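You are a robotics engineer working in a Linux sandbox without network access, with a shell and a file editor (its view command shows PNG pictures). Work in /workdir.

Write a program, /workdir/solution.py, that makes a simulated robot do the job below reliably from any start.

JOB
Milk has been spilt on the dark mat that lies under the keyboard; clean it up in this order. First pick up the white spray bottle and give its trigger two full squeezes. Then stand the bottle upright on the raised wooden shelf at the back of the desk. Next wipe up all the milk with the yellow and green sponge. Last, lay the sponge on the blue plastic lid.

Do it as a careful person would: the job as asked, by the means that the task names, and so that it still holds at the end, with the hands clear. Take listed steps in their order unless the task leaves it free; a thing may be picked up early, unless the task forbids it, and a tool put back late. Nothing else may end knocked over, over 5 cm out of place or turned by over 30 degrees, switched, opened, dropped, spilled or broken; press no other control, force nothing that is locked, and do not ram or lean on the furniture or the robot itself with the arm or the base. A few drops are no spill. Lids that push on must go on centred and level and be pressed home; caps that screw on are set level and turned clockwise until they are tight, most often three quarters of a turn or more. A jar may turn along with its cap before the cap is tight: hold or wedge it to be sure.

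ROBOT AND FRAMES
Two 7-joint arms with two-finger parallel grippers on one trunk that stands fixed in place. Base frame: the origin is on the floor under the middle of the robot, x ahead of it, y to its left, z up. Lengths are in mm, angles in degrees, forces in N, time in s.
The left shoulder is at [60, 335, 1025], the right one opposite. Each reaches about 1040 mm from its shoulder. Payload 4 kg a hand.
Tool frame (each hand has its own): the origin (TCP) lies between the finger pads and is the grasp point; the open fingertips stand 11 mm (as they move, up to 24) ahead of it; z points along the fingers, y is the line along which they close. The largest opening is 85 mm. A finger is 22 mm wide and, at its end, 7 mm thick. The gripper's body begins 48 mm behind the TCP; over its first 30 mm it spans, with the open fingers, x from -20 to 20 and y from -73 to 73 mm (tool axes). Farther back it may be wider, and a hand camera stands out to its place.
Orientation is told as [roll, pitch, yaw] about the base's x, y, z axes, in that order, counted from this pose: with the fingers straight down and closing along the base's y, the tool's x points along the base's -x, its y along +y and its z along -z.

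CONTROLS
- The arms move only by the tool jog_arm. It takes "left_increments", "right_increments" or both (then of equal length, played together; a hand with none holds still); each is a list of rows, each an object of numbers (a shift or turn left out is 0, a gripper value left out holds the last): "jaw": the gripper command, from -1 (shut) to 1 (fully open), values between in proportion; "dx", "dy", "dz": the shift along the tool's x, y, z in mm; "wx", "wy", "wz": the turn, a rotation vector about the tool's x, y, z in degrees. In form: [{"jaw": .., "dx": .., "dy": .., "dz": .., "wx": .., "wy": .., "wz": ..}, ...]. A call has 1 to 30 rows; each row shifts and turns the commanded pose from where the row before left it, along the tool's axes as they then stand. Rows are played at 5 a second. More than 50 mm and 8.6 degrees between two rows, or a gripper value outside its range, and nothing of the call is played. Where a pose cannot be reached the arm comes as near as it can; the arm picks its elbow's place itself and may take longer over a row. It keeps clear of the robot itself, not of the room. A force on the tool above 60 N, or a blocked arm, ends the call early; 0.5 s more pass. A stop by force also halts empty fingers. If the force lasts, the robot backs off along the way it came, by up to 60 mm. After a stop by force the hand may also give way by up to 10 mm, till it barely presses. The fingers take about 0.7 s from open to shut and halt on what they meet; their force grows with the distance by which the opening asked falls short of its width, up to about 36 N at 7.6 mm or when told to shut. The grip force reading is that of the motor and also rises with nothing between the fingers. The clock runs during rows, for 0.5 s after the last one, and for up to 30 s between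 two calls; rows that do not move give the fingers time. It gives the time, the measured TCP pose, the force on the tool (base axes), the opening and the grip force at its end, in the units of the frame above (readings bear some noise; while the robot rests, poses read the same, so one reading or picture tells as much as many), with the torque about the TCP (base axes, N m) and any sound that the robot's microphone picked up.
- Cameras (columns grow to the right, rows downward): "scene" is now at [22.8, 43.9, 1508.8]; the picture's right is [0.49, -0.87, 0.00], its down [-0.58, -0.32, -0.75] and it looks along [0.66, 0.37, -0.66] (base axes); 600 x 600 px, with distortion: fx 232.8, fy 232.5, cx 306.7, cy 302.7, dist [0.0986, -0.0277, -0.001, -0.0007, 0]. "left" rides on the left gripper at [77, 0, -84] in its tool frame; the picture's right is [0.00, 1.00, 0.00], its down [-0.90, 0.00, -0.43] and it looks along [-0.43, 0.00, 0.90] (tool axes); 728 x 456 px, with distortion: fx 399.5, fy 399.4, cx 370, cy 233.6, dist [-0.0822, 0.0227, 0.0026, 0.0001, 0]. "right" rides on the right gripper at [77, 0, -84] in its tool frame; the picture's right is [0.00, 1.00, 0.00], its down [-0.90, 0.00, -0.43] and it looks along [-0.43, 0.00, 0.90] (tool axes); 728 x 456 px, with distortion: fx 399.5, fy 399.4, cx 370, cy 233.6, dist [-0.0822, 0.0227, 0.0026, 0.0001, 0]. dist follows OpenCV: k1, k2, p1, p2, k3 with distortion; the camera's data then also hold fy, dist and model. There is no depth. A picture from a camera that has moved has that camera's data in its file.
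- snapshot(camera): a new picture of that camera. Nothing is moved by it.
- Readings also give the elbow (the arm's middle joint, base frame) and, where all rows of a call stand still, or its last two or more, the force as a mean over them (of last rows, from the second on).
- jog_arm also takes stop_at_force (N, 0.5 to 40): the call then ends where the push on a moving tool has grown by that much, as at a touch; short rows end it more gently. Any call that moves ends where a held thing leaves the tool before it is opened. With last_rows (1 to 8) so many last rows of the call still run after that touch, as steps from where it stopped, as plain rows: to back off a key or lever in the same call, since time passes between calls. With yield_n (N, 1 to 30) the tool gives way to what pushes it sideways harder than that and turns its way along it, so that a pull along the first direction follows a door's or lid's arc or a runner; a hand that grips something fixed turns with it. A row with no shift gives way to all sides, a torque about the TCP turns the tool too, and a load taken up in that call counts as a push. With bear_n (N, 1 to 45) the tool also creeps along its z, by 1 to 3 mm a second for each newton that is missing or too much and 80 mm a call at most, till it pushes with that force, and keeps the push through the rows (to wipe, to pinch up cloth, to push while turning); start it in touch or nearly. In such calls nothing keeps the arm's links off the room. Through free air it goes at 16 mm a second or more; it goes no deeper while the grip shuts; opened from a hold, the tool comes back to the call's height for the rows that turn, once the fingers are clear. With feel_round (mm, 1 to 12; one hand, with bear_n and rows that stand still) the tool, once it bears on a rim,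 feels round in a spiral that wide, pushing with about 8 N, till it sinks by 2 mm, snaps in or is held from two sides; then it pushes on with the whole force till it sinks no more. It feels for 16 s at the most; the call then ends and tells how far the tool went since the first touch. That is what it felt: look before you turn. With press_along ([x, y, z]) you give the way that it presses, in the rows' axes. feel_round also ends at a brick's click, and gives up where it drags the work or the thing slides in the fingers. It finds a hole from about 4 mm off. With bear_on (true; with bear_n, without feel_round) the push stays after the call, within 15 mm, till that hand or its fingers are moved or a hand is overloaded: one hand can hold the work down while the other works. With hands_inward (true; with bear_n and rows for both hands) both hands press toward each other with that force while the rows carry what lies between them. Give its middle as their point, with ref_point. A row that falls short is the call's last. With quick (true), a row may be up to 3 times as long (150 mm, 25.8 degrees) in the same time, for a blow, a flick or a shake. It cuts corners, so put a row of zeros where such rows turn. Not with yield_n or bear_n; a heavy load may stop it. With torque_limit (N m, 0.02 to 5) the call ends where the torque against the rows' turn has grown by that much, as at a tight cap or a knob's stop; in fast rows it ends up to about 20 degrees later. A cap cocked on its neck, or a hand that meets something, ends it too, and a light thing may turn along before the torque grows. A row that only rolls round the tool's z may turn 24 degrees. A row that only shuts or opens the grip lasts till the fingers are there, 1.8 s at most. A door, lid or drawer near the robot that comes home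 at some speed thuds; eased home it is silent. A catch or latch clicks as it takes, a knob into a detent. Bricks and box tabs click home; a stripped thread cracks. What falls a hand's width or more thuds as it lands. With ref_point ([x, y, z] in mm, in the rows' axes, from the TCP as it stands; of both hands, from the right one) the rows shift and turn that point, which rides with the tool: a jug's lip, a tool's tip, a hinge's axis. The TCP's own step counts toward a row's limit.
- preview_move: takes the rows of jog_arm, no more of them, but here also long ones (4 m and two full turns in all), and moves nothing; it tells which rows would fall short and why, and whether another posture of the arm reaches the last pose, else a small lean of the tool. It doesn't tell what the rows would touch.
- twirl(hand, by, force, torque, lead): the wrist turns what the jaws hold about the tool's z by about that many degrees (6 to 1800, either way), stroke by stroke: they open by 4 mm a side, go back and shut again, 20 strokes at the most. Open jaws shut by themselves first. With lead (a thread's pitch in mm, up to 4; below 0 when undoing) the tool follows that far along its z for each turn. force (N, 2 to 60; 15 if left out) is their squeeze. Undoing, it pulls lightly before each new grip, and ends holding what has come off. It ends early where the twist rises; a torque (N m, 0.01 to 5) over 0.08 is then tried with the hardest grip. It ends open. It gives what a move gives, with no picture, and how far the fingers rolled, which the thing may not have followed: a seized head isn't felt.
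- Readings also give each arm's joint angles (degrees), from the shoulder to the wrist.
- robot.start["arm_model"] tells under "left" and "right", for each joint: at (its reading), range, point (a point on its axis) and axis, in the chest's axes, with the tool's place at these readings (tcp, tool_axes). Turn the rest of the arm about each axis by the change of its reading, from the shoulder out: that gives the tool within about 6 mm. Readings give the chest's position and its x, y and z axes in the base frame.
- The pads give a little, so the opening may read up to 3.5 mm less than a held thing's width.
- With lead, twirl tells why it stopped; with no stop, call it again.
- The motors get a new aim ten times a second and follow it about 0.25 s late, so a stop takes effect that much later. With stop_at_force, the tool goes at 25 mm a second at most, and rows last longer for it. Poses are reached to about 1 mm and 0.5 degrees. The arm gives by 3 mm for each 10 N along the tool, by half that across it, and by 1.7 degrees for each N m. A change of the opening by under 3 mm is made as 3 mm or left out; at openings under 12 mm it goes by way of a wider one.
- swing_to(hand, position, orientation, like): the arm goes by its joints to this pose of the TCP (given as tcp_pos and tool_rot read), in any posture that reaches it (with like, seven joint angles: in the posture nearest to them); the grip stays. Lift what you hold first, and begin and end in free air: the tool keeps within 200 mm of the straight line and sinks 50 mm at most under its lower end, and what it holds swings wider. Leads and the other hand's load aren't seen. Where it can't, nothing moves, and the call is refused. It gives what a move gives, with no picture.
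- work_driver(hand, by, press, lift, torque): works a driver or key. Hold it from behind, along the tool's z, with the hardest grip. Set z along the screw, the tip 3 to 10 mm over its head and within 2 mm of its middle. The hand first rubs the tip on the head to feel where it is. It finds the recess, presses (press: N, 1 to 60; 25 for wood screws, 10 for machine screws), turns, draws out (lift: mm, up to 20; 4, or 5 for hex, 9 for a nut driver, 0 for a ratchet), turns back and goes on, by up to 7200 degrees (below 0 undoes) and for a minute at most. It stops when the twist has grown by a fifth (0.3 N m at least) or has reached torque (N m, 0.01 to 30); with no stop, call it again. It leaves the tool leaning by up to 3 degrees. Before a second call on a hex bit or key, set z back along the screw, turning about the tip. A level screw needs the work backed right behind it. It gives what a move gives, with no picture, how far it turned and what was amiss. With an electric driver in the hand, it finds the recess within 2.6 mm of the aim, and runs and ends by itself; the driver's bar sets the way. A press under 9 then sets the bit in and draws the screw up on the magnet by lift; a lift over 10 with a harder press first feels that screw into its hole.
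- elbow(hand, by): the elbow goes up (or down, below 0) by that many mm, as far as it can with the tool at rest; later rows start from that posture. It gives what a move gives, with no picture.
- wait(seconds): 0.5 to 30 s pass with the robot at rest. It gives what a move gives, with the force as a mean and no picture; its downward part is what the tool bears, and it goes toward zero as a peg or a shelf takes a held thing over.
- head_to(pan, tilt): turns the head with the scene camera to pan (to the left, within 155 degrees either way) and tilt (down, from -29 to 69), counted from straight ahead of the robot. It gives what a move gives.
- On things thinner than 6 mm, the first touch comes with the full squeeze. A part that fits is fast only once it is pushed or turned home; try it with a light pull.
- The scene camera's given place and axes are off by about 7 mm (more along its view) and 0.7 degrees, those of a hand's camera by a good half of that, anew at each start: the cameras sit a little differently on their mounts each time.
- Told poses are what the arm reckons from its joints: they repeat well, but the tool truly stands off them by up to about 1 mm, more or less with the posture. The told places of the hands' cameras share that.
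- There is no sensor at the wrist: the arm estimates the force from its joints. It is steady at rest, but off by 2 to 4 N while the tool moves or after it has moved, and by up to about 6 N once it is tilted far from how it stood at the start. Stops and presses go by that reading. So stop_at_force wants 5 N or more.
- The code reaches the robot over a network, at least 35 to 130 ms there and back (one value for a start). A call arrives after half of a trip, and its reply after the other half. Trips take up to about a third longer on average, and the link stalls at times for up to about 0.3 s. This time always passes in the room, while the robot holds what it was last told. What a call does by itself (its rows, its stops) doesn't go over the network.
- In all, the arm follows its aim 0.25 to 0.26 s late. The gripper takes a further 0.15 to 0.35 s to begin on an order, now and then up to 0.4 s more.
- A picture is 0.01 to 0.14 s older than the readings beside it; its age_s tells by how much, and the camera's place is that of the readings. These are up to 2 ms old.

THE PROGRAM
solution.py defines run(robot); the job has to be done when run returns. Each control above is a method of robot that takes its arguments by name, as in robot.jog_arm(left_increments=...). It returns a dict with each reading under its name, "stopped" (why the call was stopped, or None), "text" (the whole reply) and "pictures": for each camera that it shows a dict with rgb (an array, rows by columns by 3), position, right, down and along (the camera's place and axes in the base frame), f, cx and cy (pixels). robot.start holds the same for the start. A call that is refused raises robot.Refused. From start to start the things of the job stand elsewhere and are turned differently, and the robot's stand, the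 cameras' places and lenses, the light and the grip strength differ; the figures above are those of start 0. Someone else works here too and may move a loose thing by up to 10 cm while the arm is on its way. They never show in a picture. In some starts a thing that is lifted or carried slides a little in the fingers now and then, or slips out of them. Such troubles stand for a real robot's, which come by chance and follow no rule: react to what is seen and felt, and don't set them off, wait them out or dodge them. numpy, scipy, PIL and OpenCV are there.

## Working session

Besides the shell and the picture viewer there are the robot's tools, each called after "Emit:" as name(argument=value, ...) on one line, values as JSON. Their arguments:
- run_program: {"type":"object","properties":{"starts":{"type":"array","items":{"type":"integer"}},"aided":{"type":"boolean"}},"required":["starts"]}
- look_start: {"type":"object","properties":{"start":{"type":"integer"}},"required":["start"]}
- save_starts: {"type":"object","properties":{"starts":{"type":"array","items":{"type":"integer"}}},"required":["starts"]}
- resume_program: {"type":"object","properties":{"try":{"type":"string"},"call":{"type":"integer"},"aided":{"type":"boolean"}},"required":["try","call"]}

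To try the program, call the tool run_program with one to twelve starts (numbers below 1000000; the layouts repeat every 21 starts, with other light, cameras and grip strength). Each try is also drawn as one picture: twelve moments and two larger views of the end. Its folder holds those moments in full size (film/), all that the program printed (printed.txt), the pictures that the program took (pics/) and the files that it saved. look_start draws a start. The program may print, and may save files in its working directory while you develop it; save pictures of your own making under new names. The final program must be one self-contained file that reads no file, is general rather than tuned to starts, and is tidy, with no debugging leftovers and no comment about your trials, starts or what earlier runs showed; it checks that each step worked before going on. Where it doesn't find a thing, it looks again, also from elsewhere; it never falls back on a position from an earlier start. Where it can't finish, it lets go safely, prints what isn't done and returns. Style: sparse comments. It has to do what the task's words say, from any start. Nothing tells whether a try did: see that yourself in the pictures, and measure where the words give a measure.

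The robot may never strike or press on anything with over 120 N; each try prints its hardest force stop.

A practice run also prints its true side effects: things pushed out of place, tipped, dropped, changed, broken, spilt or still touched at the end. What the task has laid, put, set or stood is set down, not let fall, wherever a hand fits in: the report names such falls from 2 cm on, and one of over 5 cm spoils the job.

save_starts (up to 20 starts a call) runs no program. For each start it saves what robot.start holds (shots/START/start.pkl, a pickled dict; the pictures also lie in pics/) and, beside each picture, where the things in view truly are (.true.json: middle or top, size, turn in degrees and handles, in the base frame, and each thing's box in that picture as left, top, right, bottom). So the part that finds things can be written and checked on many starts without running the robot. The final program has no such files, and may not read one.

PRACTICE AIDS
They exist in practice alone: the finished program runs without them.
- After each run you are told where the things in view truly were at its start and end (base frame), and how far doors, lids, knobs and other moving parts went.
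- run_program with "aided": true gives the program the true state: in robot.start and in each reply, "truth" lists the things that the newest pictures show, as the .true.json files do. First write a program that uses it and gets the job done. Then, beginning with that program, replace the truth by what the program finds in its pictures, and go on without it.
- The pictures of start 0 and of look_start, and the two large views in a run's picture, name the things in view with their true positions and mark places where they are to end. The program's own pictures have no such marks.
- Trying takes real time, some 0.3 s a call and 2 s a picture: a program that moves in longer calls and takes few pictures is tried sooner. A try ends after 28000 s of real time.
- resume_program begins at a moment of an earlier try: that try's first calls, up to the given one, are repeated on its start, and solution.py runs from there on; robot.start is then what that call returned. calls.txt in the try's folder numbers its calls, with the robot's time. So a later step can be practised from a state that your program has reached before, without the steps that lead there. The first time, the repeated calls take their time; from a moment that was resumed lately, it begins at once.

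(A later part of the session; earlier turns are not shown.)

```bash
cd /workdir; ls; cat build.sh; wc -l src/*.py; cat src/d_job.py
```

```text
build.sh
dev
pics
runs
shots
solution.py
src
start0
tab.py
#!/bin/bash
cd /workdir
cat src/a_geometry.py src/b_vision.py src/c_arm.py src/d_job.py > dev/clean.py
if [ "$1" = dbg ]; then cat dev/clean.py dev/dbg.py > solution.py; else cp dev/clean.py solution.py; fi
  101 src/a_geometry.py
  338 src/b_vision.py
  293 src/c_arm.py
  693 src/d_job.py
 1425 total
# ---------------------------------------------------------------- the job

LIFT = 48
YAWS = range(0, 360, 20)

# tool and held: the tool's pose in the thing's frame when gripping and when carrying;
# wide and shut: the openings asked before and in the grip; widths: what a good grip reads;
# sink: how far the loosened hand goes down before it opens.
Grasp = namedtuple('Grasp', 'cost tool held wide shut widths sink', defaults=[0])


def head_grasp(heading, pitch):
    tool = backed(shift(z=255) @ aim(heading, pitch), 2)
    return Grasp(0.5 * max(0, 65 - pitch) + (4 if heading == 0 else 0), tool, tool, 85, 0, (21, 31))


def neck_grasp(offset):
    tool = backed(shift(z=193) @ aim(180 + offset, 3), 4)
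    return Grasp(abs(offset) ** 2 / 300, tool, tool, 80 if abs(offset) <= 40 else 56, 0, (25, 35), 11)


def sponge_grasp(heading, pitch):
    return Grasp(0.3 * abs(pitch - 55), shift(z=31) @ aim(heading, pitch),
                 shift(z=40) @ aim(0, pitch), 76, 36, (24, 50))


HEAD_GRASPS = [head_grasp(heading, pitch) for heading in (180, 0) for pitch in (90, 75, 60, 50)]
NECK_GRASPS = [neck_grasp(offset) for offset in range(-80, 81, 20)]
BOTTLE_GRASPS = HEAD_GRASPS + NECK_GRASPS + [head_grasp(heading, 40) for heading in (180, 0)]
SPONGE_GRASPS = [sponge_grasp(heading, pitch) for heading in (0, 180) for pitch in (45, 55, 70, 85)]


def pinch_pose(side):
    """The second hand across trigger and collar, its camera below and clear of the first hand."""
    return shift(-15.5, 0, 205) @ aim(side, 5) @ turn('z', 180)


def level(pose, height):
    return shift(*pose[:2, 3], height) @ turn('z', heading_of(pose))


def strokes(points, heading, shrink):
    """Places of the sponge that rub it to and fro over the points, the middle lane first."""
    frame = shift(*points[:, :2].mean(0), DESK_Z) @ turn('z', heading)
    local = apply(np.linalg.inv(frame), points)
    (back, right), (front, left) = local.min(0)[:2], local.max(0)[:2]
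    first, last = min(back + 20, 0), max(front - 20, 0)
    lanes = np.linspace(first, last, 1 + int(np.ceil((last - first) / 20)))
    ends = right - 35 + shrink, left + 35 - shrink
    return [frame @ shift(min(lane, last - shrink), ends[i])
            for lane in sorted(lanes, key=abs) for i in (0, 1, 0)]


class Job:
    def __init__(self, robot):
        self.robot = robot
        self.readings = dict(robot.start)
        self.hands = [Hand(robot, name, self.readings) for name in ('left', 'right')]
        self.holder, self.helper = self.hands
        self.desk = None
        self.where = {}
        self.blocked = []
        self.puddles = []
        self.unwiped = None
        self.holding = None
        self.pinching = False
        self.squeezes = 0

    # ------------------------------------------------------------ the room

    def obstacles(self, hand, ignore=()):
        other = self.helper if hand is self.holder else self.holder
        blocks = TRUNK + other.arm.blocks(other.joints)
        if self.desk is None:
            return Obstacles(blocks + [block(shift(), (-2000, -2000, 0), (2000, 2000, 1030))])
        blocks += furniture(self.desk)
        if 'bottle' not in self.where:
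            blocks.append(block(self.desk, (-250, -600, DESK_Z), (280, 170, 985)))
        sizes = {'bottle': ((-45, -15, 0), (40, 15, 260), 22),
                 'sponge': ((-35, -20, 0), (35, 20, 40), 26),
                 'lid': ((-190, -135, 0), (190, 135, 44), 25)}
        blocks += [block(pose, *sizes[name]) for name, pose in self.where.items()
                   if name not in ignore and not (self.holding and self.holding[0].name == name)]
        return Obstacles(blocks)

    def support_height(self, pose):
        """The height of what lies under this place, or None off the furniture."""
        x, y, _ = apply(np.linalg.inv(self.desk), pose[:3, 3])
        if (np.abs(apply(np.linalg.inv(self.where['lid']), pose[:3, 3])[:2]) < (200, 145)).all():
            return LID_Z
        if 280 < x < 550 and -460 < y < 250 and pose[2, 3] > SHELF_Z - 50:
            return SHELF_Z
        return DESK_Z if -290 < x < 400 and -800 < y < 180 else None

    def in_reach(self, hand, point, spread):
        """Headings about the line from the hand's shoulder to a point, each with its offset."""
        line = bearing(hand.arm.shoulder, point)
        return [(line + offset, abs(offset)) for offset in range(-spread, spread + 1, 15)]

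    # ------------------------------------------------------------ planning

    def plans(self, hand, options, ignore, onward):
        """Rank the ways into the first pose of each route, by how well the rest then goes."""
        arm, around, past = hand.arm, self.obstacles(hand), self.obstacles(hand, ignore)
        ranked = []
        for cost, route, grasp in sorted(options, key=lambda option: option[0]):
            if not arm.reaches(route) or (len(ranked) > 20 and 55 - cost < ranked[0][0]):
                continue
            top = raised(route[0], 90) if len(arm.postures(raised(route[0], 90))) > 4 else route[0]
            entries = arm.postures(top)
            direct, swung = hand.rehearse(route[:1], around), arm.follow(entries, top, route[:1], around)
            merit = np.r_[direct[1], swung[1]]
            effort = np.r_[gap(hand.pose, route[0])[0] / 100,
                           8 + np.abs(entries - hand.joints).sum(1) / 40]
            good = np.flatnonzero(np.isfinite(merit))
            q, later = arm.follow(np.vstack([direct[0], swung[0]])[good], route[0], route[1:], past)
            merit = np.minimum(merit[good], later)
            if onward and np.isfinite(merit).any():
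                merit = self.outlook(arm, q, merit, route[-1], past, *onward(grasp, route[-1]))
            ranked += [(value - cost - effort[i], entries[i - 1] if i else None, route, grasp)
                       for i, value in zip(good, merit) if np.isfinite(value)]
            ranked.sort(key=lambda plan: -plan[0])
        return ranked

    @staticmethod
    def outlook(arm, q, merit, start, obstacles, load, options):
        """Each posture's merit once the best of the routes that may follow is counted in."""
        good, best, found = np.isfinite(merit), np.full(len(q), -np.inf), 0
        options = [option for option in options if arm.reaches(option[1], 5)]
        for cost, route, _ in sorted(options, key=lambda option: option[0])[:30]:
            later = arm.follow(q[good], start, route, obstacles, load, given=True)[1]
            best[good] = np.maximum(best[good], np.minimum(merit[good], later) - cost)
            found += np.isfinite(later).any()
            if found == 3:
                break
        return best

    def travel(self, hand, options, ignore=(), onward=None):
        """Take an empty hand to the start of the best (cost, route, tag); returns the tag."""
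        for _ in range(4):
            ranked, around = self.plans(hand, options, ignore, onward), self.obstacles(hand)
            if not ranked:
                return None
            clear = (plan for plan in ranked if plan[1] is None or hand.can_swing(plan[1], around))
            for _, entry, route, tag in itertools.islice(clear, 3):
                if entry is None or (hand.can_swing(entry, around) and hand.swing(entry)):
                    hand.glide(route[:1])
                    return tag
            self.rise(hand)
        return None

    def rise(self, hand):
        obstacles = self.obstacles(hand, ('sponge', 'lid'))
        for back, up in ((0, 150), (80, 120), (0, 80), (80, 40), (80, 0)):
            route = [raised(backed(hand.pose, back), up)]
            if np.isfinite(hand.rehearse(route, obstacles)[1][0]):
                return hand.glide(route)

    def park(self, hand):
        """Take the hand up and aside; returns whether it is there."""
        side = np.sign(hand.arm.shoulder[1])
        options = [(0, [shift(x, side * y, 1170) @ aim(heading, 90)], True)
                   for x, y in ((380, 420), (300, 560)) for heading in (180, 90, -90, 0)]
        aside = any(gap(hand.pose, route[0])[0] < 20 for _, route, _ in options)
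        return aside or self.travel(hand, options)

    def best_carry(self, load, options, ignore=()):
        """The best (cost, route, tag) for the loaded hand, as (route, tag)."""
        hand, obstacles, found = self.holder, self.obstacles(self.holder, ignore), []
        for cost, route, tag in sorted(options, key=lambda option: option[0]):
            merit = hand.rehearse(route, obstacles, load)[1][0] if hand.arm.reaches(route) else -np.inf
            if np.isfinite(merit):
                found.append((merit - cost, route, tag))
                if len(found) == 12:
                    break
        if not found:
            raise NoRoute(f'no way to carry the {self.holding[0].name} there')
        return max(found, key=lambda option: option[0])[1:]

    @staticmethod
    def load(thing, grasp):
        return moved(np.linalg.inv(grasp.held), LOADS[thing.name])

    def placings(self, thing, spots):
        """Routes that carry a thing level to each (cost, spot), lower it and let it go."""
        spots = [(cost + 50 * sum(gap(spot, other)[0] < 100 for other in self.blocked), spot)
                 for cost, spot in spots]

        def onward(grasp, start):
            here, options = start @ np.linalg.inv(grasp.held), []
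            for cost, spot in spots:
                route = over(start, raised(spot, LIFT) @ grasp.held) + [spot @ grasp.held]
                if self.holder.arm.reaches([backed(route[-1], 100)], 10):
                    distance, swing = gap(here, spot)
                    options.append((cost + distance / 40 + swing / 12, route, spot))
            return self.load(thing, grasp), options
        return onward

    # ------------------------------------------------------------ looking

    def scene_view(self, pan, tilt):
        self.readings.update(self.robot.head_to(pan=float(pan), tilt=float(tilt)))
        self.readings.update(self.robot.wait(seconds=0.5))
        view = View(self.robot.snapshot(camera='scene')['pictures']['scene'])
        seen = None if self.desk is None else fit_desk([view], self.desk)
        if seen is not None and np.less(gap(seen, self.desk), (70, 4)).all():
            view.correct(self.desk @ np.linalg.inv(seen))
        return view

    def views_of(self, point):
        """Pictures of a place from one side after another."""
        hand, point = self.holder, point + (0, 0, 110)
        for side, distance in ((0, 540), (-45, 480), (45, 480)):
            stand = shift(0.3 * distance - 77, 0, 84 - 0.95 * distance)
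            options = [(offset / 4 + pitch, [shift(*point) @ aim(heading + side, pitch) @ stand], True)
                       for heading, offset in self.in_reach(hand, point, 45) for pitch in (30, 40, 55)]
            if self.travel(hand, options):
                yield hand.view()
            if side == 0:
                yield self.scene_view(bearing((0, 0), point), 45)

    def spot(self, views, thing):
        pose = search(views, thing, lambda pose, height: self.support_height(pose) == height,
                      self.where.get(thing.name))
        if pose is None:
            return False
        if thing is SPONGE:
            pose = level(pose, self.support_height(pose) or DESK_Z)
            if abs(wrap(heading_of(pose) - heading_of(self.where.get('sponge', pose)))) > 90:
                pose = pose @ turn('z', 180)
        self.where[thing.name] = pose
        return True

    def locate(self, thing):
        """Find the thing from where the hand is or, failing that, from elsewhere."""
        if self.spot([self.holder.view()], thing):
            return
        self.rise(self.holder)
        places = [apply(self.desk, (x, -290, DESK_Z)) for x in (0, -150, 150)]
        if thing.name in self.where:
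            places.insert(0, self.where[thing.name][:3, 3])
        if not any(self.spot([view], thing) for place in places for view in self.views_of(place)):
            raise Trouble(f'the {thing.name} is not seen standing anywhere')

    def find_desk(self):
        def lookouts():
            pictures = self.readings['pictures']
            yield [View(pictures['scene'])] + [hand.view(pictures[hand.name]) for hand in self.hands]
            for hand in self.hands:
                self.park(hand)
            for pan in (0, 45, -45, 90, -90):
                yield [self.scene_view(pan, 50)] + [hand.view() for hand in self.hands]

        for views in lookouts():
            lid = search(views, LID, lambda pose, height: height == DESK_Z)
            self.desk = None if lid is None else fit_desk(views, lid)
            if self.desk is not None:
                self.where['lid'] = lid
                return views
        raise Trouble('the desk with its shelf and the lid is nowhere to be seen')

    def masked(self, view):
        """The view without what bottle and sponge cover."""
        for thing in (BOTTLE, SPONGE):
            if thing.name in self.where:
                for points, _ in thing.parts:
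                    middle = points.mean(0)
                    view.hide(apply(self.where[thing.name], points + 8 * np.sign(points - middle)))
        return view

    def find_milk(self):
        for place in ((-50, -500), (-230, -620), (100, -600)):
            for view in self.views_of(apply(self.desk, (*place, DESK_Z))):
                puddles = MatMap([self.masked(view)], self.desk).puddles()
                if puddles:
                    self.puddles = puddles
                    return
        raise Trouble('no milk is to be seen on the mat')

    def survey(self):
        views = self.find_desk()
        shelf = apply(self.desk, (410, -110, SHELF_Z))
        self.holder, self.helper = sorted(
            self.hands, key=lambda hand: np.linalg.norm(hand.arm.shoulder - shelf))
        for thing in (BOTTLE, SPONGE):
            self.spot(views, thing)
        self.park(self.helper)
        view = next(self.views_of(apply(self.desk, (20, -330, DESK_Z))))
        for thing in (BOTTLE, SPONGE):
            if not self.spot([view], thing) and thing.name not in self.where:
                self.locate(thing)
        self.puddles = MatMap([self.masked(view)], self.desk).puddles()
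        if not self.puddles:
            self.find_milk()

    # ------------------------------------------------------------ taking and leaving

    def still_held(self):
        """Whether anything is between the fingers; their force dips for a moment when a load slides."""
        hand, grasp = self.holder, self.holding[1]
< truncated lines 320-397 >
...where the thing is."""
        hand, (thing, grasp) = self.holder, self.holding
        if grasp.sink and 20 < hand.width < 40:
            # The bottle's collar may lie on the fingers, which would drag it aside as they open.
            hand.jaw(hand.width + 12)
            hand.feel(raised(hand.pose, -grasp.sink), 10)
        hand.jaw(grasp.wide)
        self.holding = None
        obstacles = self.obstacles(hand, (thing.name, 'lid', 'sponge'))
        for back, up in ((130, 0), (100, 0), (70, 30), (0, 100)):
            route = [raised(backed(hand.pose, back), up)]
            if np.isfinite(hand.rehearse(route, obstacles)[1][0]):
                hand.glide(route, 25)
                break
        self.locate(thing)

    def place(self, spots):
        """Set the load down on the best of the (cost, spot), let go and look at it."""
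        hand, (thing, grasp) = self.holder, self.holding
        load, options = self.placings(thing, spots)(grasp, hand.pose)
        route, spot = self.best_carry(load, options, ('lid',) if thing is SPONGE else ())
        self.carry(route[:-1])
        self.touch_down(route[-1])
        self.where[thing.name] = spot
        self.release()

    def free_spots(self, thing):
        """Places on the bare desk, turned so that the thing is easy to take again."""
        arm, obstacles = self.holder.arm, self.obstacles(self.holder, (thing.name,))
        grasps = NECK_GRASPS if thing is BOTTLE else SPONGE_GRASPS[1:2]
        spots = []
        for x, y, yaw in itertools.product(range(-170, 146, 45), range(-350, -214, 45), YAWS):
            spot = self.desk @ shift(x, y, DESK_Z) @ turn('z', yaw)
            balls = moved(spot, LOADS[thing.name]).balls
            costs = []
            for grasp in grasps:
                tool = spot @ grasp.tool
                askew = abs(wrap(bearing((0, 0), tool[:2, 2]) - bearing(arm.shoulder, spot[:3, 3])))
                if askew < 65 and arm.reaches([backed(tool, 130), tool], 45):
                    costs.append(grasp.cost + askew / 10)
            if costs and obstacles.clearance(balls[:, :3], balls[:, 3]) > 12:
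                spots.append((min(costs), spot))
        return spots

    def take(self, thing, grasps, onward):
        """Pick the thing up, first moving it to a handier place if need be."""
        for moves_left in (2, 1, 0):
            if self.pick(thing, grasps, onward):
                return
            spots = [(cost, spot) for cost, spot in self.free_spots(thing)
                     if np.greater(gap(spot, self.where[thing.name]), (60, 30)).any()]
            others = BOTTLE_GRASPS if thing is BOTTLE else SPONGE_GRASPS
            if not moves_left or not self.pick(thing, others, self.placings(thing, spots)):
                break
            self.place(spots)
        name, before = self.holder.name, self.where[thing.name]
        self.locate(thing)
        if gap(before, self.where[thing.name])[0] < 15:
            self.park(self.holder)
            self.holder, self.helper = self.helper, self.holder
        raise Trouble(f'the {name} hand has no way to take the {thing.name}')

    def lower(self):
        """Take the load straight down; returns whether it has come to rest or left the hand."""
        hand, last = self.holder, np.inf
        for _ in range(12):
            touched = hand.feel(raised(hand.pose, -40), 7, 2)
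            if not self.still_held() or (touched and abs(hand.pose[2, 3] - last) < 2):
                return True
            last = hand.pose[2, 3]
        return False

    def let_go(self):
        """Free both hands without dropping anything."""
        if self.pinching:
            self.withdraw_helper()
        if self.holding and self.still_held():
            try:
                self.place(self.free_spots(self.holding[0]))
            except Trouble:
                if not (self.holding and self.lower()):
                    raise
        if self.holding:
            thing, grasp = self.holding
            pose = self.holder.pose @ np.linalg.inv(grasp.held)
            self.where[thing.name] = level(pose, self.support_height(pose) or DESK_Z)
            self.release()

    # ------------------------------------------------------------ the bottle

    def stations(self):
        """Where the second hand can work the lifted bottle's trigger, as (cost, pose, side).

        Poses that aim the nozzle at the milk come cheapest.
        """
        arm, milk = self.helper.arm, self.puddles[0].mean(0)
        obstacles = Obstacles(TRUNK + furniture(self.desk))
        found = []
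        for x, y, side in itertools.product(range(-170, 131, 60), (-340, -290, -240, -90, -20), (90, -90)):
            height = self.support_height(self.desk @ shift(x, y))
            point, kept = apply(self.desk, (x, y, height + LIFT)), 0
            for miss in sorted(range(-120, 121, 20), key=abs):
                station = shift(*point) @ turn('z', bearing(milk, point) + miss)
                pinch = station @ pinch_pose(side)
                if kept < 3 and arm.reaches([backed(pinch, 130), pinch], 25):
                    start = backed(pinch, 130)
                    merit = arm.follow(arm.postures(start), start, [pinch], obstacles)[1]
                    if len(merit) and merit.max() > 35:
                        kept += 1
                        cost = 0.3 * (abs(miss) + max(0, abs(miss) - 30)) + 20 * (height == LID_Z)
                        found.append((cost + 0.5 * (62 - merit.max()), station, side))
        return found

    def withdraw_helper(self):
        hand = self.helper
        hand.jaw(76)
        if not self.still_held():
            # A bottle that has slipped may hang on these fingers: let it down first.
            hand.feel(raised(hand.pose, -LIFT), 20)
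        hand.glide([backed(hand.pose, 130)], 25)
        self.pinching = False

    def squeeze(self, pinch, side):
        """One full stroke; the hand shifts as it shuts so that the rear finger stays on the collar."""
        hand, toward_tail = self.helper, np.sign(pinch_pose(side)[0, 1])
        poses = [pinch @ shift(y=toward_tail * 1.8 * k) for k in range(5)]
        openings = [65, 61, 57, 53, 49]
        hand.jaw(openings[0])
        clicks = hand.clicks
        hand.play(poses[1:], openings[1:])
        hand.play([poses[-1]] * 6, [38] * 6)
        full = 44 < hand.width < 57 and (hand.clicks > clicks or (hand.width < 50 and hand.grip > 14))
        self.squeezes += full
        hand.play(poses[-2::-1], openings[-2::-1])
        hand.play([pinch] * 6, [76] * 6)
        if not full:
            raise Trouble('the trigger did not go all the way')

    def spray(self):
        if self.squeezes == 2:
            return
        stations, holder, helper = self.stations(), self.holder, self.helper

        def to_station(grasp, start):
            options = []
            for cost, station, side in stations:
                distance, swing = gap(start, station @ grasp.held)
                options.append((cost + distance / 40 + swing / 12, over(start, station @ grasp.held),
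                                (station, side)))
            return self.load(BOTTLE, grasp), options

        self.take(BOTTLE, HEAD_GRASPS, to_station)
        grasp = self.holding[1]
        for _ in range(4):
            route, (station, side) = self.best_carry(*to_station(grasp, holder.pose))
            self.carry(route)
            pinch = station @ pinch_pose(side)
            if self.travel(helper, [(0, [backed(pinch, 130), pinch], True)]):
                break
            stations = [other for other in stations if other[1] is not station]
        else:
            raise Trouble('the second hand cannot get to the trigger')
        helper.jaw(76)
        for distance in (130, 60):
            helper.glide([backed(station @ pinch_pose(side), distance)], 25)
            self.pinching = True
            expected = holder.pose @ np.linalg.inv(grasp.held)
            station = hanging_pose(helper.view(), expected)
            if station is None or not self.still_held():
                raise Trouble('the bottle is not in the hand')
            self.holding = BOTTLE, grasp._replace(held=np.linalg.inv(station) @ holder.pose)
            if station[2, 3] < expected[2, 3] - 12 or gap(station, expected)[1] > 10:
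                raise Trouble('the bottle has slid in the fingers')
        pinch = station @ pinch_pose(side)
        helper.glide([pinch], 12)
        while self.squeezes < 2:
            if not self.still_held():
                raise Trouble('the bottle is not in the hand')
            self.squeeze(pinch, side)
        self.withdraw_helper()
        station = hanging_pose(helper.view(), station)
        if station is not None:
            self.holding = BOTTLE, grasp._replace(held=np.linalg.inv(station) @ holder.pose)
        self.park(helper)
        self.place(self.free_spots(BOTTLE))

    def is_shelved(self):
        pose = self.where['bottle']
        return abs(pose[2, 3] - SHELF_Z) < 5 and pose[2, 2] > 0.99

    def shelve(self):
        self.park(self.helper)
        places = [shift(x, y, SHELF_Z) @ turn('z', yaw)
                  for x, y, yaw in itertools.product((410, 385, 360), range(-270, 51, 80), YAWS)]
        spots = [(np.hypot((place[0, 3] - 410) * 1.5, place[1, 3] + 110) / 12, self.desk @ place)
                 for place in places if apply(place, BOTTLE.parts[0][0])[:, 0].min() > 320]
        if not self.is_shelved():
            self.take(BOTTLE, NECK_GRASPS, self.placings(BOTTLE, spots))
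            self.place(spots)
        if not self.is_shelved():
            raise Trouble('the bottle does not stand on the shelf')

    # ------------------------------------------------------------ the sponge

    def wipings(self, points, backs=(0,)):
        """Routes that look at these points from so far back, come down, wipe them and rise again."""
        def onward(grasp, start):
            options, middle = [], points.mean(0)
            for (heading, offset), shrink in itertools.product(
                    self.in_reach(self.holder, middle, 150), (0, 12, 24)):
                rub = [place @ grasp.held for place in strokes(points, heading, shrink)]
                above = shift(*middle - rub[0][:3, 3]) @ rub[0] @ shift(-28, 0, -205)
                lookouts = [shift(*apply(turn('z', heading), (-back, 0, 0))) @ above for back in backs]
                route = [*lookouts, raised(rub[0], 30), *rub, raised(rub[-1], LIFT)]
                options.append((offset / 10 + shrink + gap(start, above)[1] / 12, route, rub))
            return self.load(SPONGE, grasp), options
        return onward

    def scan(self, lookouts):
        """Map the mat from several places, since the sponge hides a part of it from each."""
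        views = []
        for lookout in lookouts:
            self.carry([lookout], 30)
            views.append(self.masked(self.holder.view()))
        return MatMap(views, self.desk)

    def rub(self, points):
        hand = self.holder
        route, rub = self.best_carry(*self.wipings(points)(self.holding[1], hand.pose))
        self.carry(route[:2], 30)
        self.touch_down(rub[0])
        depth = hand.pose[2, 3] - rub[0][2, 3] - 3
        for _ in range(2):
            hand.glide([raised(pose, depth) for pose in rub], 14, tolerance=20)
        self.carry(route[-1:], 15)

    def wipe(self):
        hand, backs = self.holder, (100, 50, 0)
        if self.unwiped is None and not self.holding:
            self.find_milk()
        while self.puddles:
            onward = self.wipings(self.puddles[0], backs)
            if not self.holding:
                self.take(SPONGE, SPONGE_GRASPS, onward)
            lookouts = self.best_carry(*onward(self.holding[1], hand.pose))[0][:len(backs)]
            if self.unwiped is None:
                self.unwiped = self.scan(lookouts)
                self.puddles[0] = next((points for points in self.unwiped.puddles() if np.linalg.norm(
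                    points.mean(0) - self.puddles[0].mean(0)) < 25), self.puddles[0])
            self.rub(self.puddles[0])
            for tries_left in (3, 2, 1, 0):
                patches = self.scan(lookouts).leftovers(self.unwiped, self.puddles[0])
                if not patches or not tries_left:
                    break
                for points in patches[:3]:
                    with contextlib.suppress(NoRoute):
                        self.rub(points)
            if patches:
                print('A pale mark stays on the mat however often it is wiped.')
            self.puddles, self.unwiped = self.puddles[1:], None

    def lay_sponge(self):
        def spots():
            return [(np.hypot(x, y) / 3, self.where['lid'] @ shift(x, y, LID_Z - DESK_Z) @ turn('z', yaw))
                    for x, y, yaw in itertools.product(range(-105, 106, 35), range(-70, 71, 35), YAWS)]

        def on_lid():
            sponge = apply(np.linalg.inv(self.where['lid']), self.where['sponge'][:3, 3])
            return not self.holding and (np.abs(sponge[:2]) < (145, 95)).all()

        self.find_lid()
        if not on_lid():
            if not self.holding:
                self.take(SPONGE, SPONGE_GRASPS, self.placings(SPONGE, spots()))
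            self.place(spots())
            self.find_lid()
        if not on_lid():
            raise Trouble('the sponge does not lie on the lid')

    def find_lid(self):
        """Follow the lid if it has been moved."""
        known = self.where['lid']
        views = [self.holder.view(), self.scene_view(bearing((0, 0), known[:3, 3]), 50)]
        lid = search(views, LID, lambda pose, height: height == DESK_Z and gap(pose, known)[0] < 250, known)
        if lid is not None and gap(lid, known)[0] < 150:
            if match(views, LID, lid) > 1.05 * match(views, LID, known):
                self.where['lid'] = lid

    def finish(self):
        if not all([self.park(hand) for hand in self.hands]):
            raise Trouble('an arm has no way to go aside')


def run(robot):
    """Do the steps in their order; after trouble, free the hands and take the step up again."""
    job = Job(robot)
    steps = [(job.survey, 'finding the things'),
             (job.spray, 'squeezing the trigger twice'),
             (job.shelve, 'standing the bottle on the shelf'),
             (job.wipe, 'wiping up the milk'),
             (job.lay_sponge, 'laying the sponge on the lid'),
             (job.finish, 'taking the hands away')]
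    for index, (step, name) in enumerate(steps):
        for attempt in range(8):
            try:
                if attempt:
                    job.let_go()
                step()
                break
            except (Trouble, robot.Refused) as trouble:
                print(f'Trouble while {name}: {trouble}.')
        else:
            with contextlib.suppress(Trouble, robot.Refused):
                job.let_go()
            print('Not done: ' + '; '.join(name for _, name in steps[index:]) + '.')
            return
```

```bash
cd /workdir; sed -n 318,400p src/d_job.py; cat dev/dbg.py; ls dev; ls runs | tail -20
```

```text
        """Close in on the thing, looking on the way; False if it is not where it was."""
        hand, lookout = self.holder, self.holder.pose
        hand.jaw(grasp.wide)
        for distance in (60, 35):
            before = self.where[thing.name]
            if not self.spot([hand.view()], thing) or np.greater(
                    gap(before, self.where[thing.name]), (15, 12)).any():
                hand.glide([lookout], 25)
                self.locate(thing)
                return False
            hand.glide([backed(self.where[thing.name] @ grasp.tool, distance)], 20)
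        return True

    def pick(self, thing, grasps, onward):
        """Lift the thing in a grasp that suits what follows; False if there is no such grasp."""
        hand, ignore = self.holder, (thing.name, 'lid') if thing is SPONGE else (thing.name,)
        for _ in range(5):
            tools = [(grasp, self.where[thing.name] @ grasp.tool) for grasp in grasps]
            grasp = self.travel(hand, [(grasp.cost, [backed(tool, 130), tool, raised(tool, LIFT)], grasp)
                                       for grasp, tool in tools], ignore, onward)
            if grasp is None:
                return False
            if self.approach(thing, grasp):
                break
            grasps = [other._replace(cost=other.cost + 8 * (other is grasp)) for other in grasps]
        else:
            raise Trouble(f'the {thing.name} is never where it was seen')
        tool = self.where[thing.name] @ grasp.tool
        hand.feel(tool, 12, 5)
        self.holding = thing, grasp
        arrived = gap(hand.pose, tool)[0] < 10
        if arrived:
            hand.jaw(grasp.shut)
        if not (arrived and self.still_held() and grasp.widths[0] < hand.width < grasp.widths[1]):
            self.release()
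            raise Trouble(f'the fingers missed the {thing.name}')
        self.carry([raised(tool, LIFT)], 12)
        return True

    def touch_down(self, tool):
        """Lower the load until it rests: at this pose of the tool, or higher if it has slid."""
        hand, (thing, grasp), last = self.holder, self.holding, np.inf
        spot = tool @ np.linalg.inv(grasp.held)
        # Only on the shelf is nothing loose that a high touch could be on.
        leeway = 40 if spot[2, 3] > SHELF_Z - 1 else 20
        for _ in range(5):
            touched = hand.feel(raised(tool, -12), 5, 2.5)
            height = hand.pose[2, 3] - tool[2, 3]
            again = touched and abs(height - last) < 1.5
            if not self.still_held():
                raise Trouble(f'the {thing.name} is not in the hand')
            if (height < 4 and (touched or thing is SPONGE)) or (again and height < leeway):
                return
            if again:
                break
            last = height
        self.blocked.append(spot)
        raise Trouble(f'the {thing.name} finds no rest there')

    def release(self):
        """Open the fingers, draw back and see where the thing is."""
        hand, (thing, grasp) = self.holder, self.holding
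        if grasp.sink and 20 < hand.width < 40:
            # The bottle's collar may lie on the fingers, which would drag it aside as they open.
            hand.jaw(hand.width + 12)
            hand.feel(raised(hand.pose, -grasp.sink), 10)
        hand.jaw(grasp.wide)
        self.holding = None
        obstacles = self.obstacles(hand, (thing.name, 'lid', 'sponge'))
        for back, up in ((130, 0), (100, 0), (70, 30), (0, 100)):
            route = [raised(backed(hand.pose, back), up)]
            if np.isfinite(hand.rehearse(route, obstacles)[1][0]):
                hand.glide(route, 25)
                break
        self.locate(thing)

    def place(self, spots):
        """Set the load down on the best of the (cost, spot), let go and look at it."""
        hand, (thing, grasp) = self.holder, self.holding
        load, options = self.placings(thing, spots)(grasp, hand.pose)
        route, spot = self.best_carry(load, options, ('lid',) if thing is SPONGE else ())
        self.carry(route[:-1])
        self.touch_down(route[-1])


# ======================================================== dev logging
import time as _time, traceback as _tb
np.set_printoptions(precision=1, suppress=True, linewidth=200)
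_L = []
_T = {}
_S = {'t': 0, 'n': 0}
def log(*a):
    with open('log.txt', 'a') as f:
        f.write(f"[{_S['n']} {_S['t']:.0f}s] " + ' '.join(str(x) for x in a) + '\n')
def _truth(r):
    for t in r.get('truth') or []:
        o = _T.get(t['name'])
        if o and t['name'] in ('spray bottle', 'sponge', 'box lid') and np.linalg.norm(np.subtract(o['centre'], t['centre'])) > 8 and t['name'].split()[-1] not in _S.setdefault('touched', set()):
            log('MOVED', t['name'], o['centre'], t['centre'])
        _T[t['name']] = t
def _tpose(name):
    t = _T.get({'bottle': 'spray bottle', 'sponge': 'sponge', 'lid': 'box lid'}[name])
    if t is None: return None
    if name == 'bottle': return shift(t['centre'][0], t['centre'][1], t['centre'][2] - 135) @ turn('z', t.get('yaw', 0)) @ shift(3)
    if name == 'sponge':
        if 'corners' not in t: return shift(*t['centre'])
        k = np.array(t['corners']); e1, e2 = k[1] - k[0], k[2] - k[1]; e = e1 if np.linalg.norm(e1) > np.linalg.norm(e2) else e2
        return shift(t['centre'][0], t['centre'][1], t['centre'][2] - 16) @ turn('z', bearing((0, 0), e))
    return shift(*t['centre'][:2], 705) @ turn('z', t['yaw'])
def _fmt(p): return f"{p[:3, 3]} h{heading_of(p):.0f} up{np.degrees(np.arccos(np.clip(p[2, 2], -1, 1))):.0f}"
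class _Proxy:
    def __init__(s, robot):
        s._r = robot; s.start = robot.start; s.Refused = robot.Refused; _truth(robot.start); s.pics = 0
    def __getattr__(s, name):
        f = getattr(s._r, name)
        def call(**k):
            _S['n'] += 1
            try: r = f(**k)
            except s._r.Refused as e:
                log('  REFUSED', name, str(e)[:300]); raise
            _S['t'] = r.get('time', _S['t']); _truth(r)
            h = k.get('hand') or next((x.split('_')[0] for x in k if x.endswith('_increments')), None)
            if h:
                rows = k.get(h + '_increments') or []
                snd = [l for l in r['text'].split('\n') if 'sound' in l.lower() or 'heard' in l.lower()]
                log('  ', name[:5], h[0], len(rows) or '', {a: b for a, b in k.items() if a in ('stop_at_force', 'bear_n')} or '', rows and 'jaw' in rows[-1] and f"jaw{(rows[-1]['jaw'] + 1) * 42.5:.0f}" or '',
                    np.array(r[h + '_tcp_pos']), 'F', np.array(r[h + '_ft_force']), 'w', r[h + '_grip_width'], 'g', r[h + '_grip_force'], ('STOP ' + r['stopped']) if r['stopped'] else '', snd or '', '|q', np.round(r[h + '_joint angles']).astype(int))
                if 'short' in r['text'] or 'near as' in r['text']: log('TEXT', r['text'][:400].replace(chr(10), ' / '))
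                if rows and abs(rows[-1].get('jaw', 9) - (38 / 42.5 - 1)) < 1e-6 and 'truth' in s.start: call2 = s.snapshot(camera=h)
            elif name == 'wait' and k['seconds'] > 0.6: log('PRINT recheck', [(r[h + '_grip_width'], r[h + '_grip_force']) for h in ('left', 'right')])
            elif name == 'snapshot': log('   snap', k['camera'], 'trigger', _T.get('spray bottle trigger', {}).get('now'))
            return r
        return call
def _wrapm(cls, name, after=None):
    f = getattr(cls, name)
    def g(s, *a, **k):
        if not after: log(name, *[x.name for x in a if isinstance(x, (Thing, Hand))])
        t = _time.process_time()
        r = f(s, *a, **k)
        if after: after(s, r, *a)
        return r
    setattr(cls, name, g)
for _n in 'survey spray shelve wipe lay_sponge finish pick place release rise park let_go squeeze rub find_milk touch_down'.split():
    if hasattr(Job, _n): _wrapm(Job, _n)
_wrapm(Job, 'approach', lambda s, r, thing, g: (r and _S.setdefault('touched', set()).add(thing.name), r or log('approach FAILED')))
_wrapm(Job, 'find_lid', lambda s, r: log('lid', _fmt(s.where['lid'])))
def _spot(s, r, views, thing):
    t = _tpose(thing.name); p = s.where.get(thing.name)
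    e = ''
    if r and t is not None:
        sym = 360 if thing is BOTTLE else 180
        e = f"err {(p - t)[:3, 3]} {(heading_of(p) - heading_of(t) + sym / 2) % sym - sym / 2:.1f}"
    log('spot', thing.name, _fmt(p) if r else 'NONE', e)
_wrapm(Job, 'spot', _spot)
_wrapm(Job, 'find_desk', lambda s, r: log('desk', _fmt(s.desk), 'lid', _fmt(s.where['lid']), 'cam', [h.camera_error for h in s.hands]))
_wrapm(MatMap, 'puddles', lambda s, r: log('puddles', [(len(p), p.mean(0)) for p in r]))
_wrapm(MatMap, 'leftovers', lambda s, r, *a: log('leftovers', [(len(p), p.mean(0)) for p in r]))
def _savemap(s, r, *a):
    _S['m'] = _S.get('m', 0) + 1
    cv2.imwrite(f"map{_S['m']}.png", np.where(r.seen, np.clip(r.shade * 1.5, 0, 255), 0).astype(np.uint8))
_wrapm(Job, 'scan', _savemap)
_hp = hanging_pose
def hanging_pose(view, expected):
    r = _hp(view, expected)
    log('hanging', None if r is None else (_fmt(r), 'vs expected', (r - expected)[:3, 3], round(gap(r, expected)[1], 1)), 'true', _T.get('spray bottle', {}).get('centre'))
    return r
_print = print
def print(*a):
    log('PRINT', *a); _print(*a)
_run = run
def run(robot):
    t = _time.process_time()
    try: _run(_Proxy(robot))
    except Exception:
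        log(_tb.format_exc()); _print(_tb.format_exc()[-600:])
    try: robot.head_to(pan=100, tilt=0)
    except Exception: pass
    log('END cpu', round(_time.process_time() - t))
base.py
clean.py
d_before_neck.py
dbg.py
e1.py
e2.py
e3.py
e4.py
e5.py
e6.py
e7.py
ed.py
f1.py
f2.py
f3.py
f4.py
fake.py
fault.py
final_clean.py
kin.py
lg.sh
mkfault.py
mont.py
neckexp.py
o.txt
src_before_scan
src_ctx3
sum.sh
t1.py
t2.py
t20.py
t21.py
t22.py
t3.py
t4.py
t5.py
t6.py
t7.py
t8.py
t9.py
topall.py
topdown.py
util.py
vt.py
023_start3019
023_start3020
023_start3021
023_start3022
023_start3023
024_start3012
025_start3013
026_start3002
026_start3005
026_start3013
027_start3005
027_start3009
027_start3013
028_start3005
029_start3002
029_start3005
029_start3013
030_start3005
030_start3008
030_start3013
```

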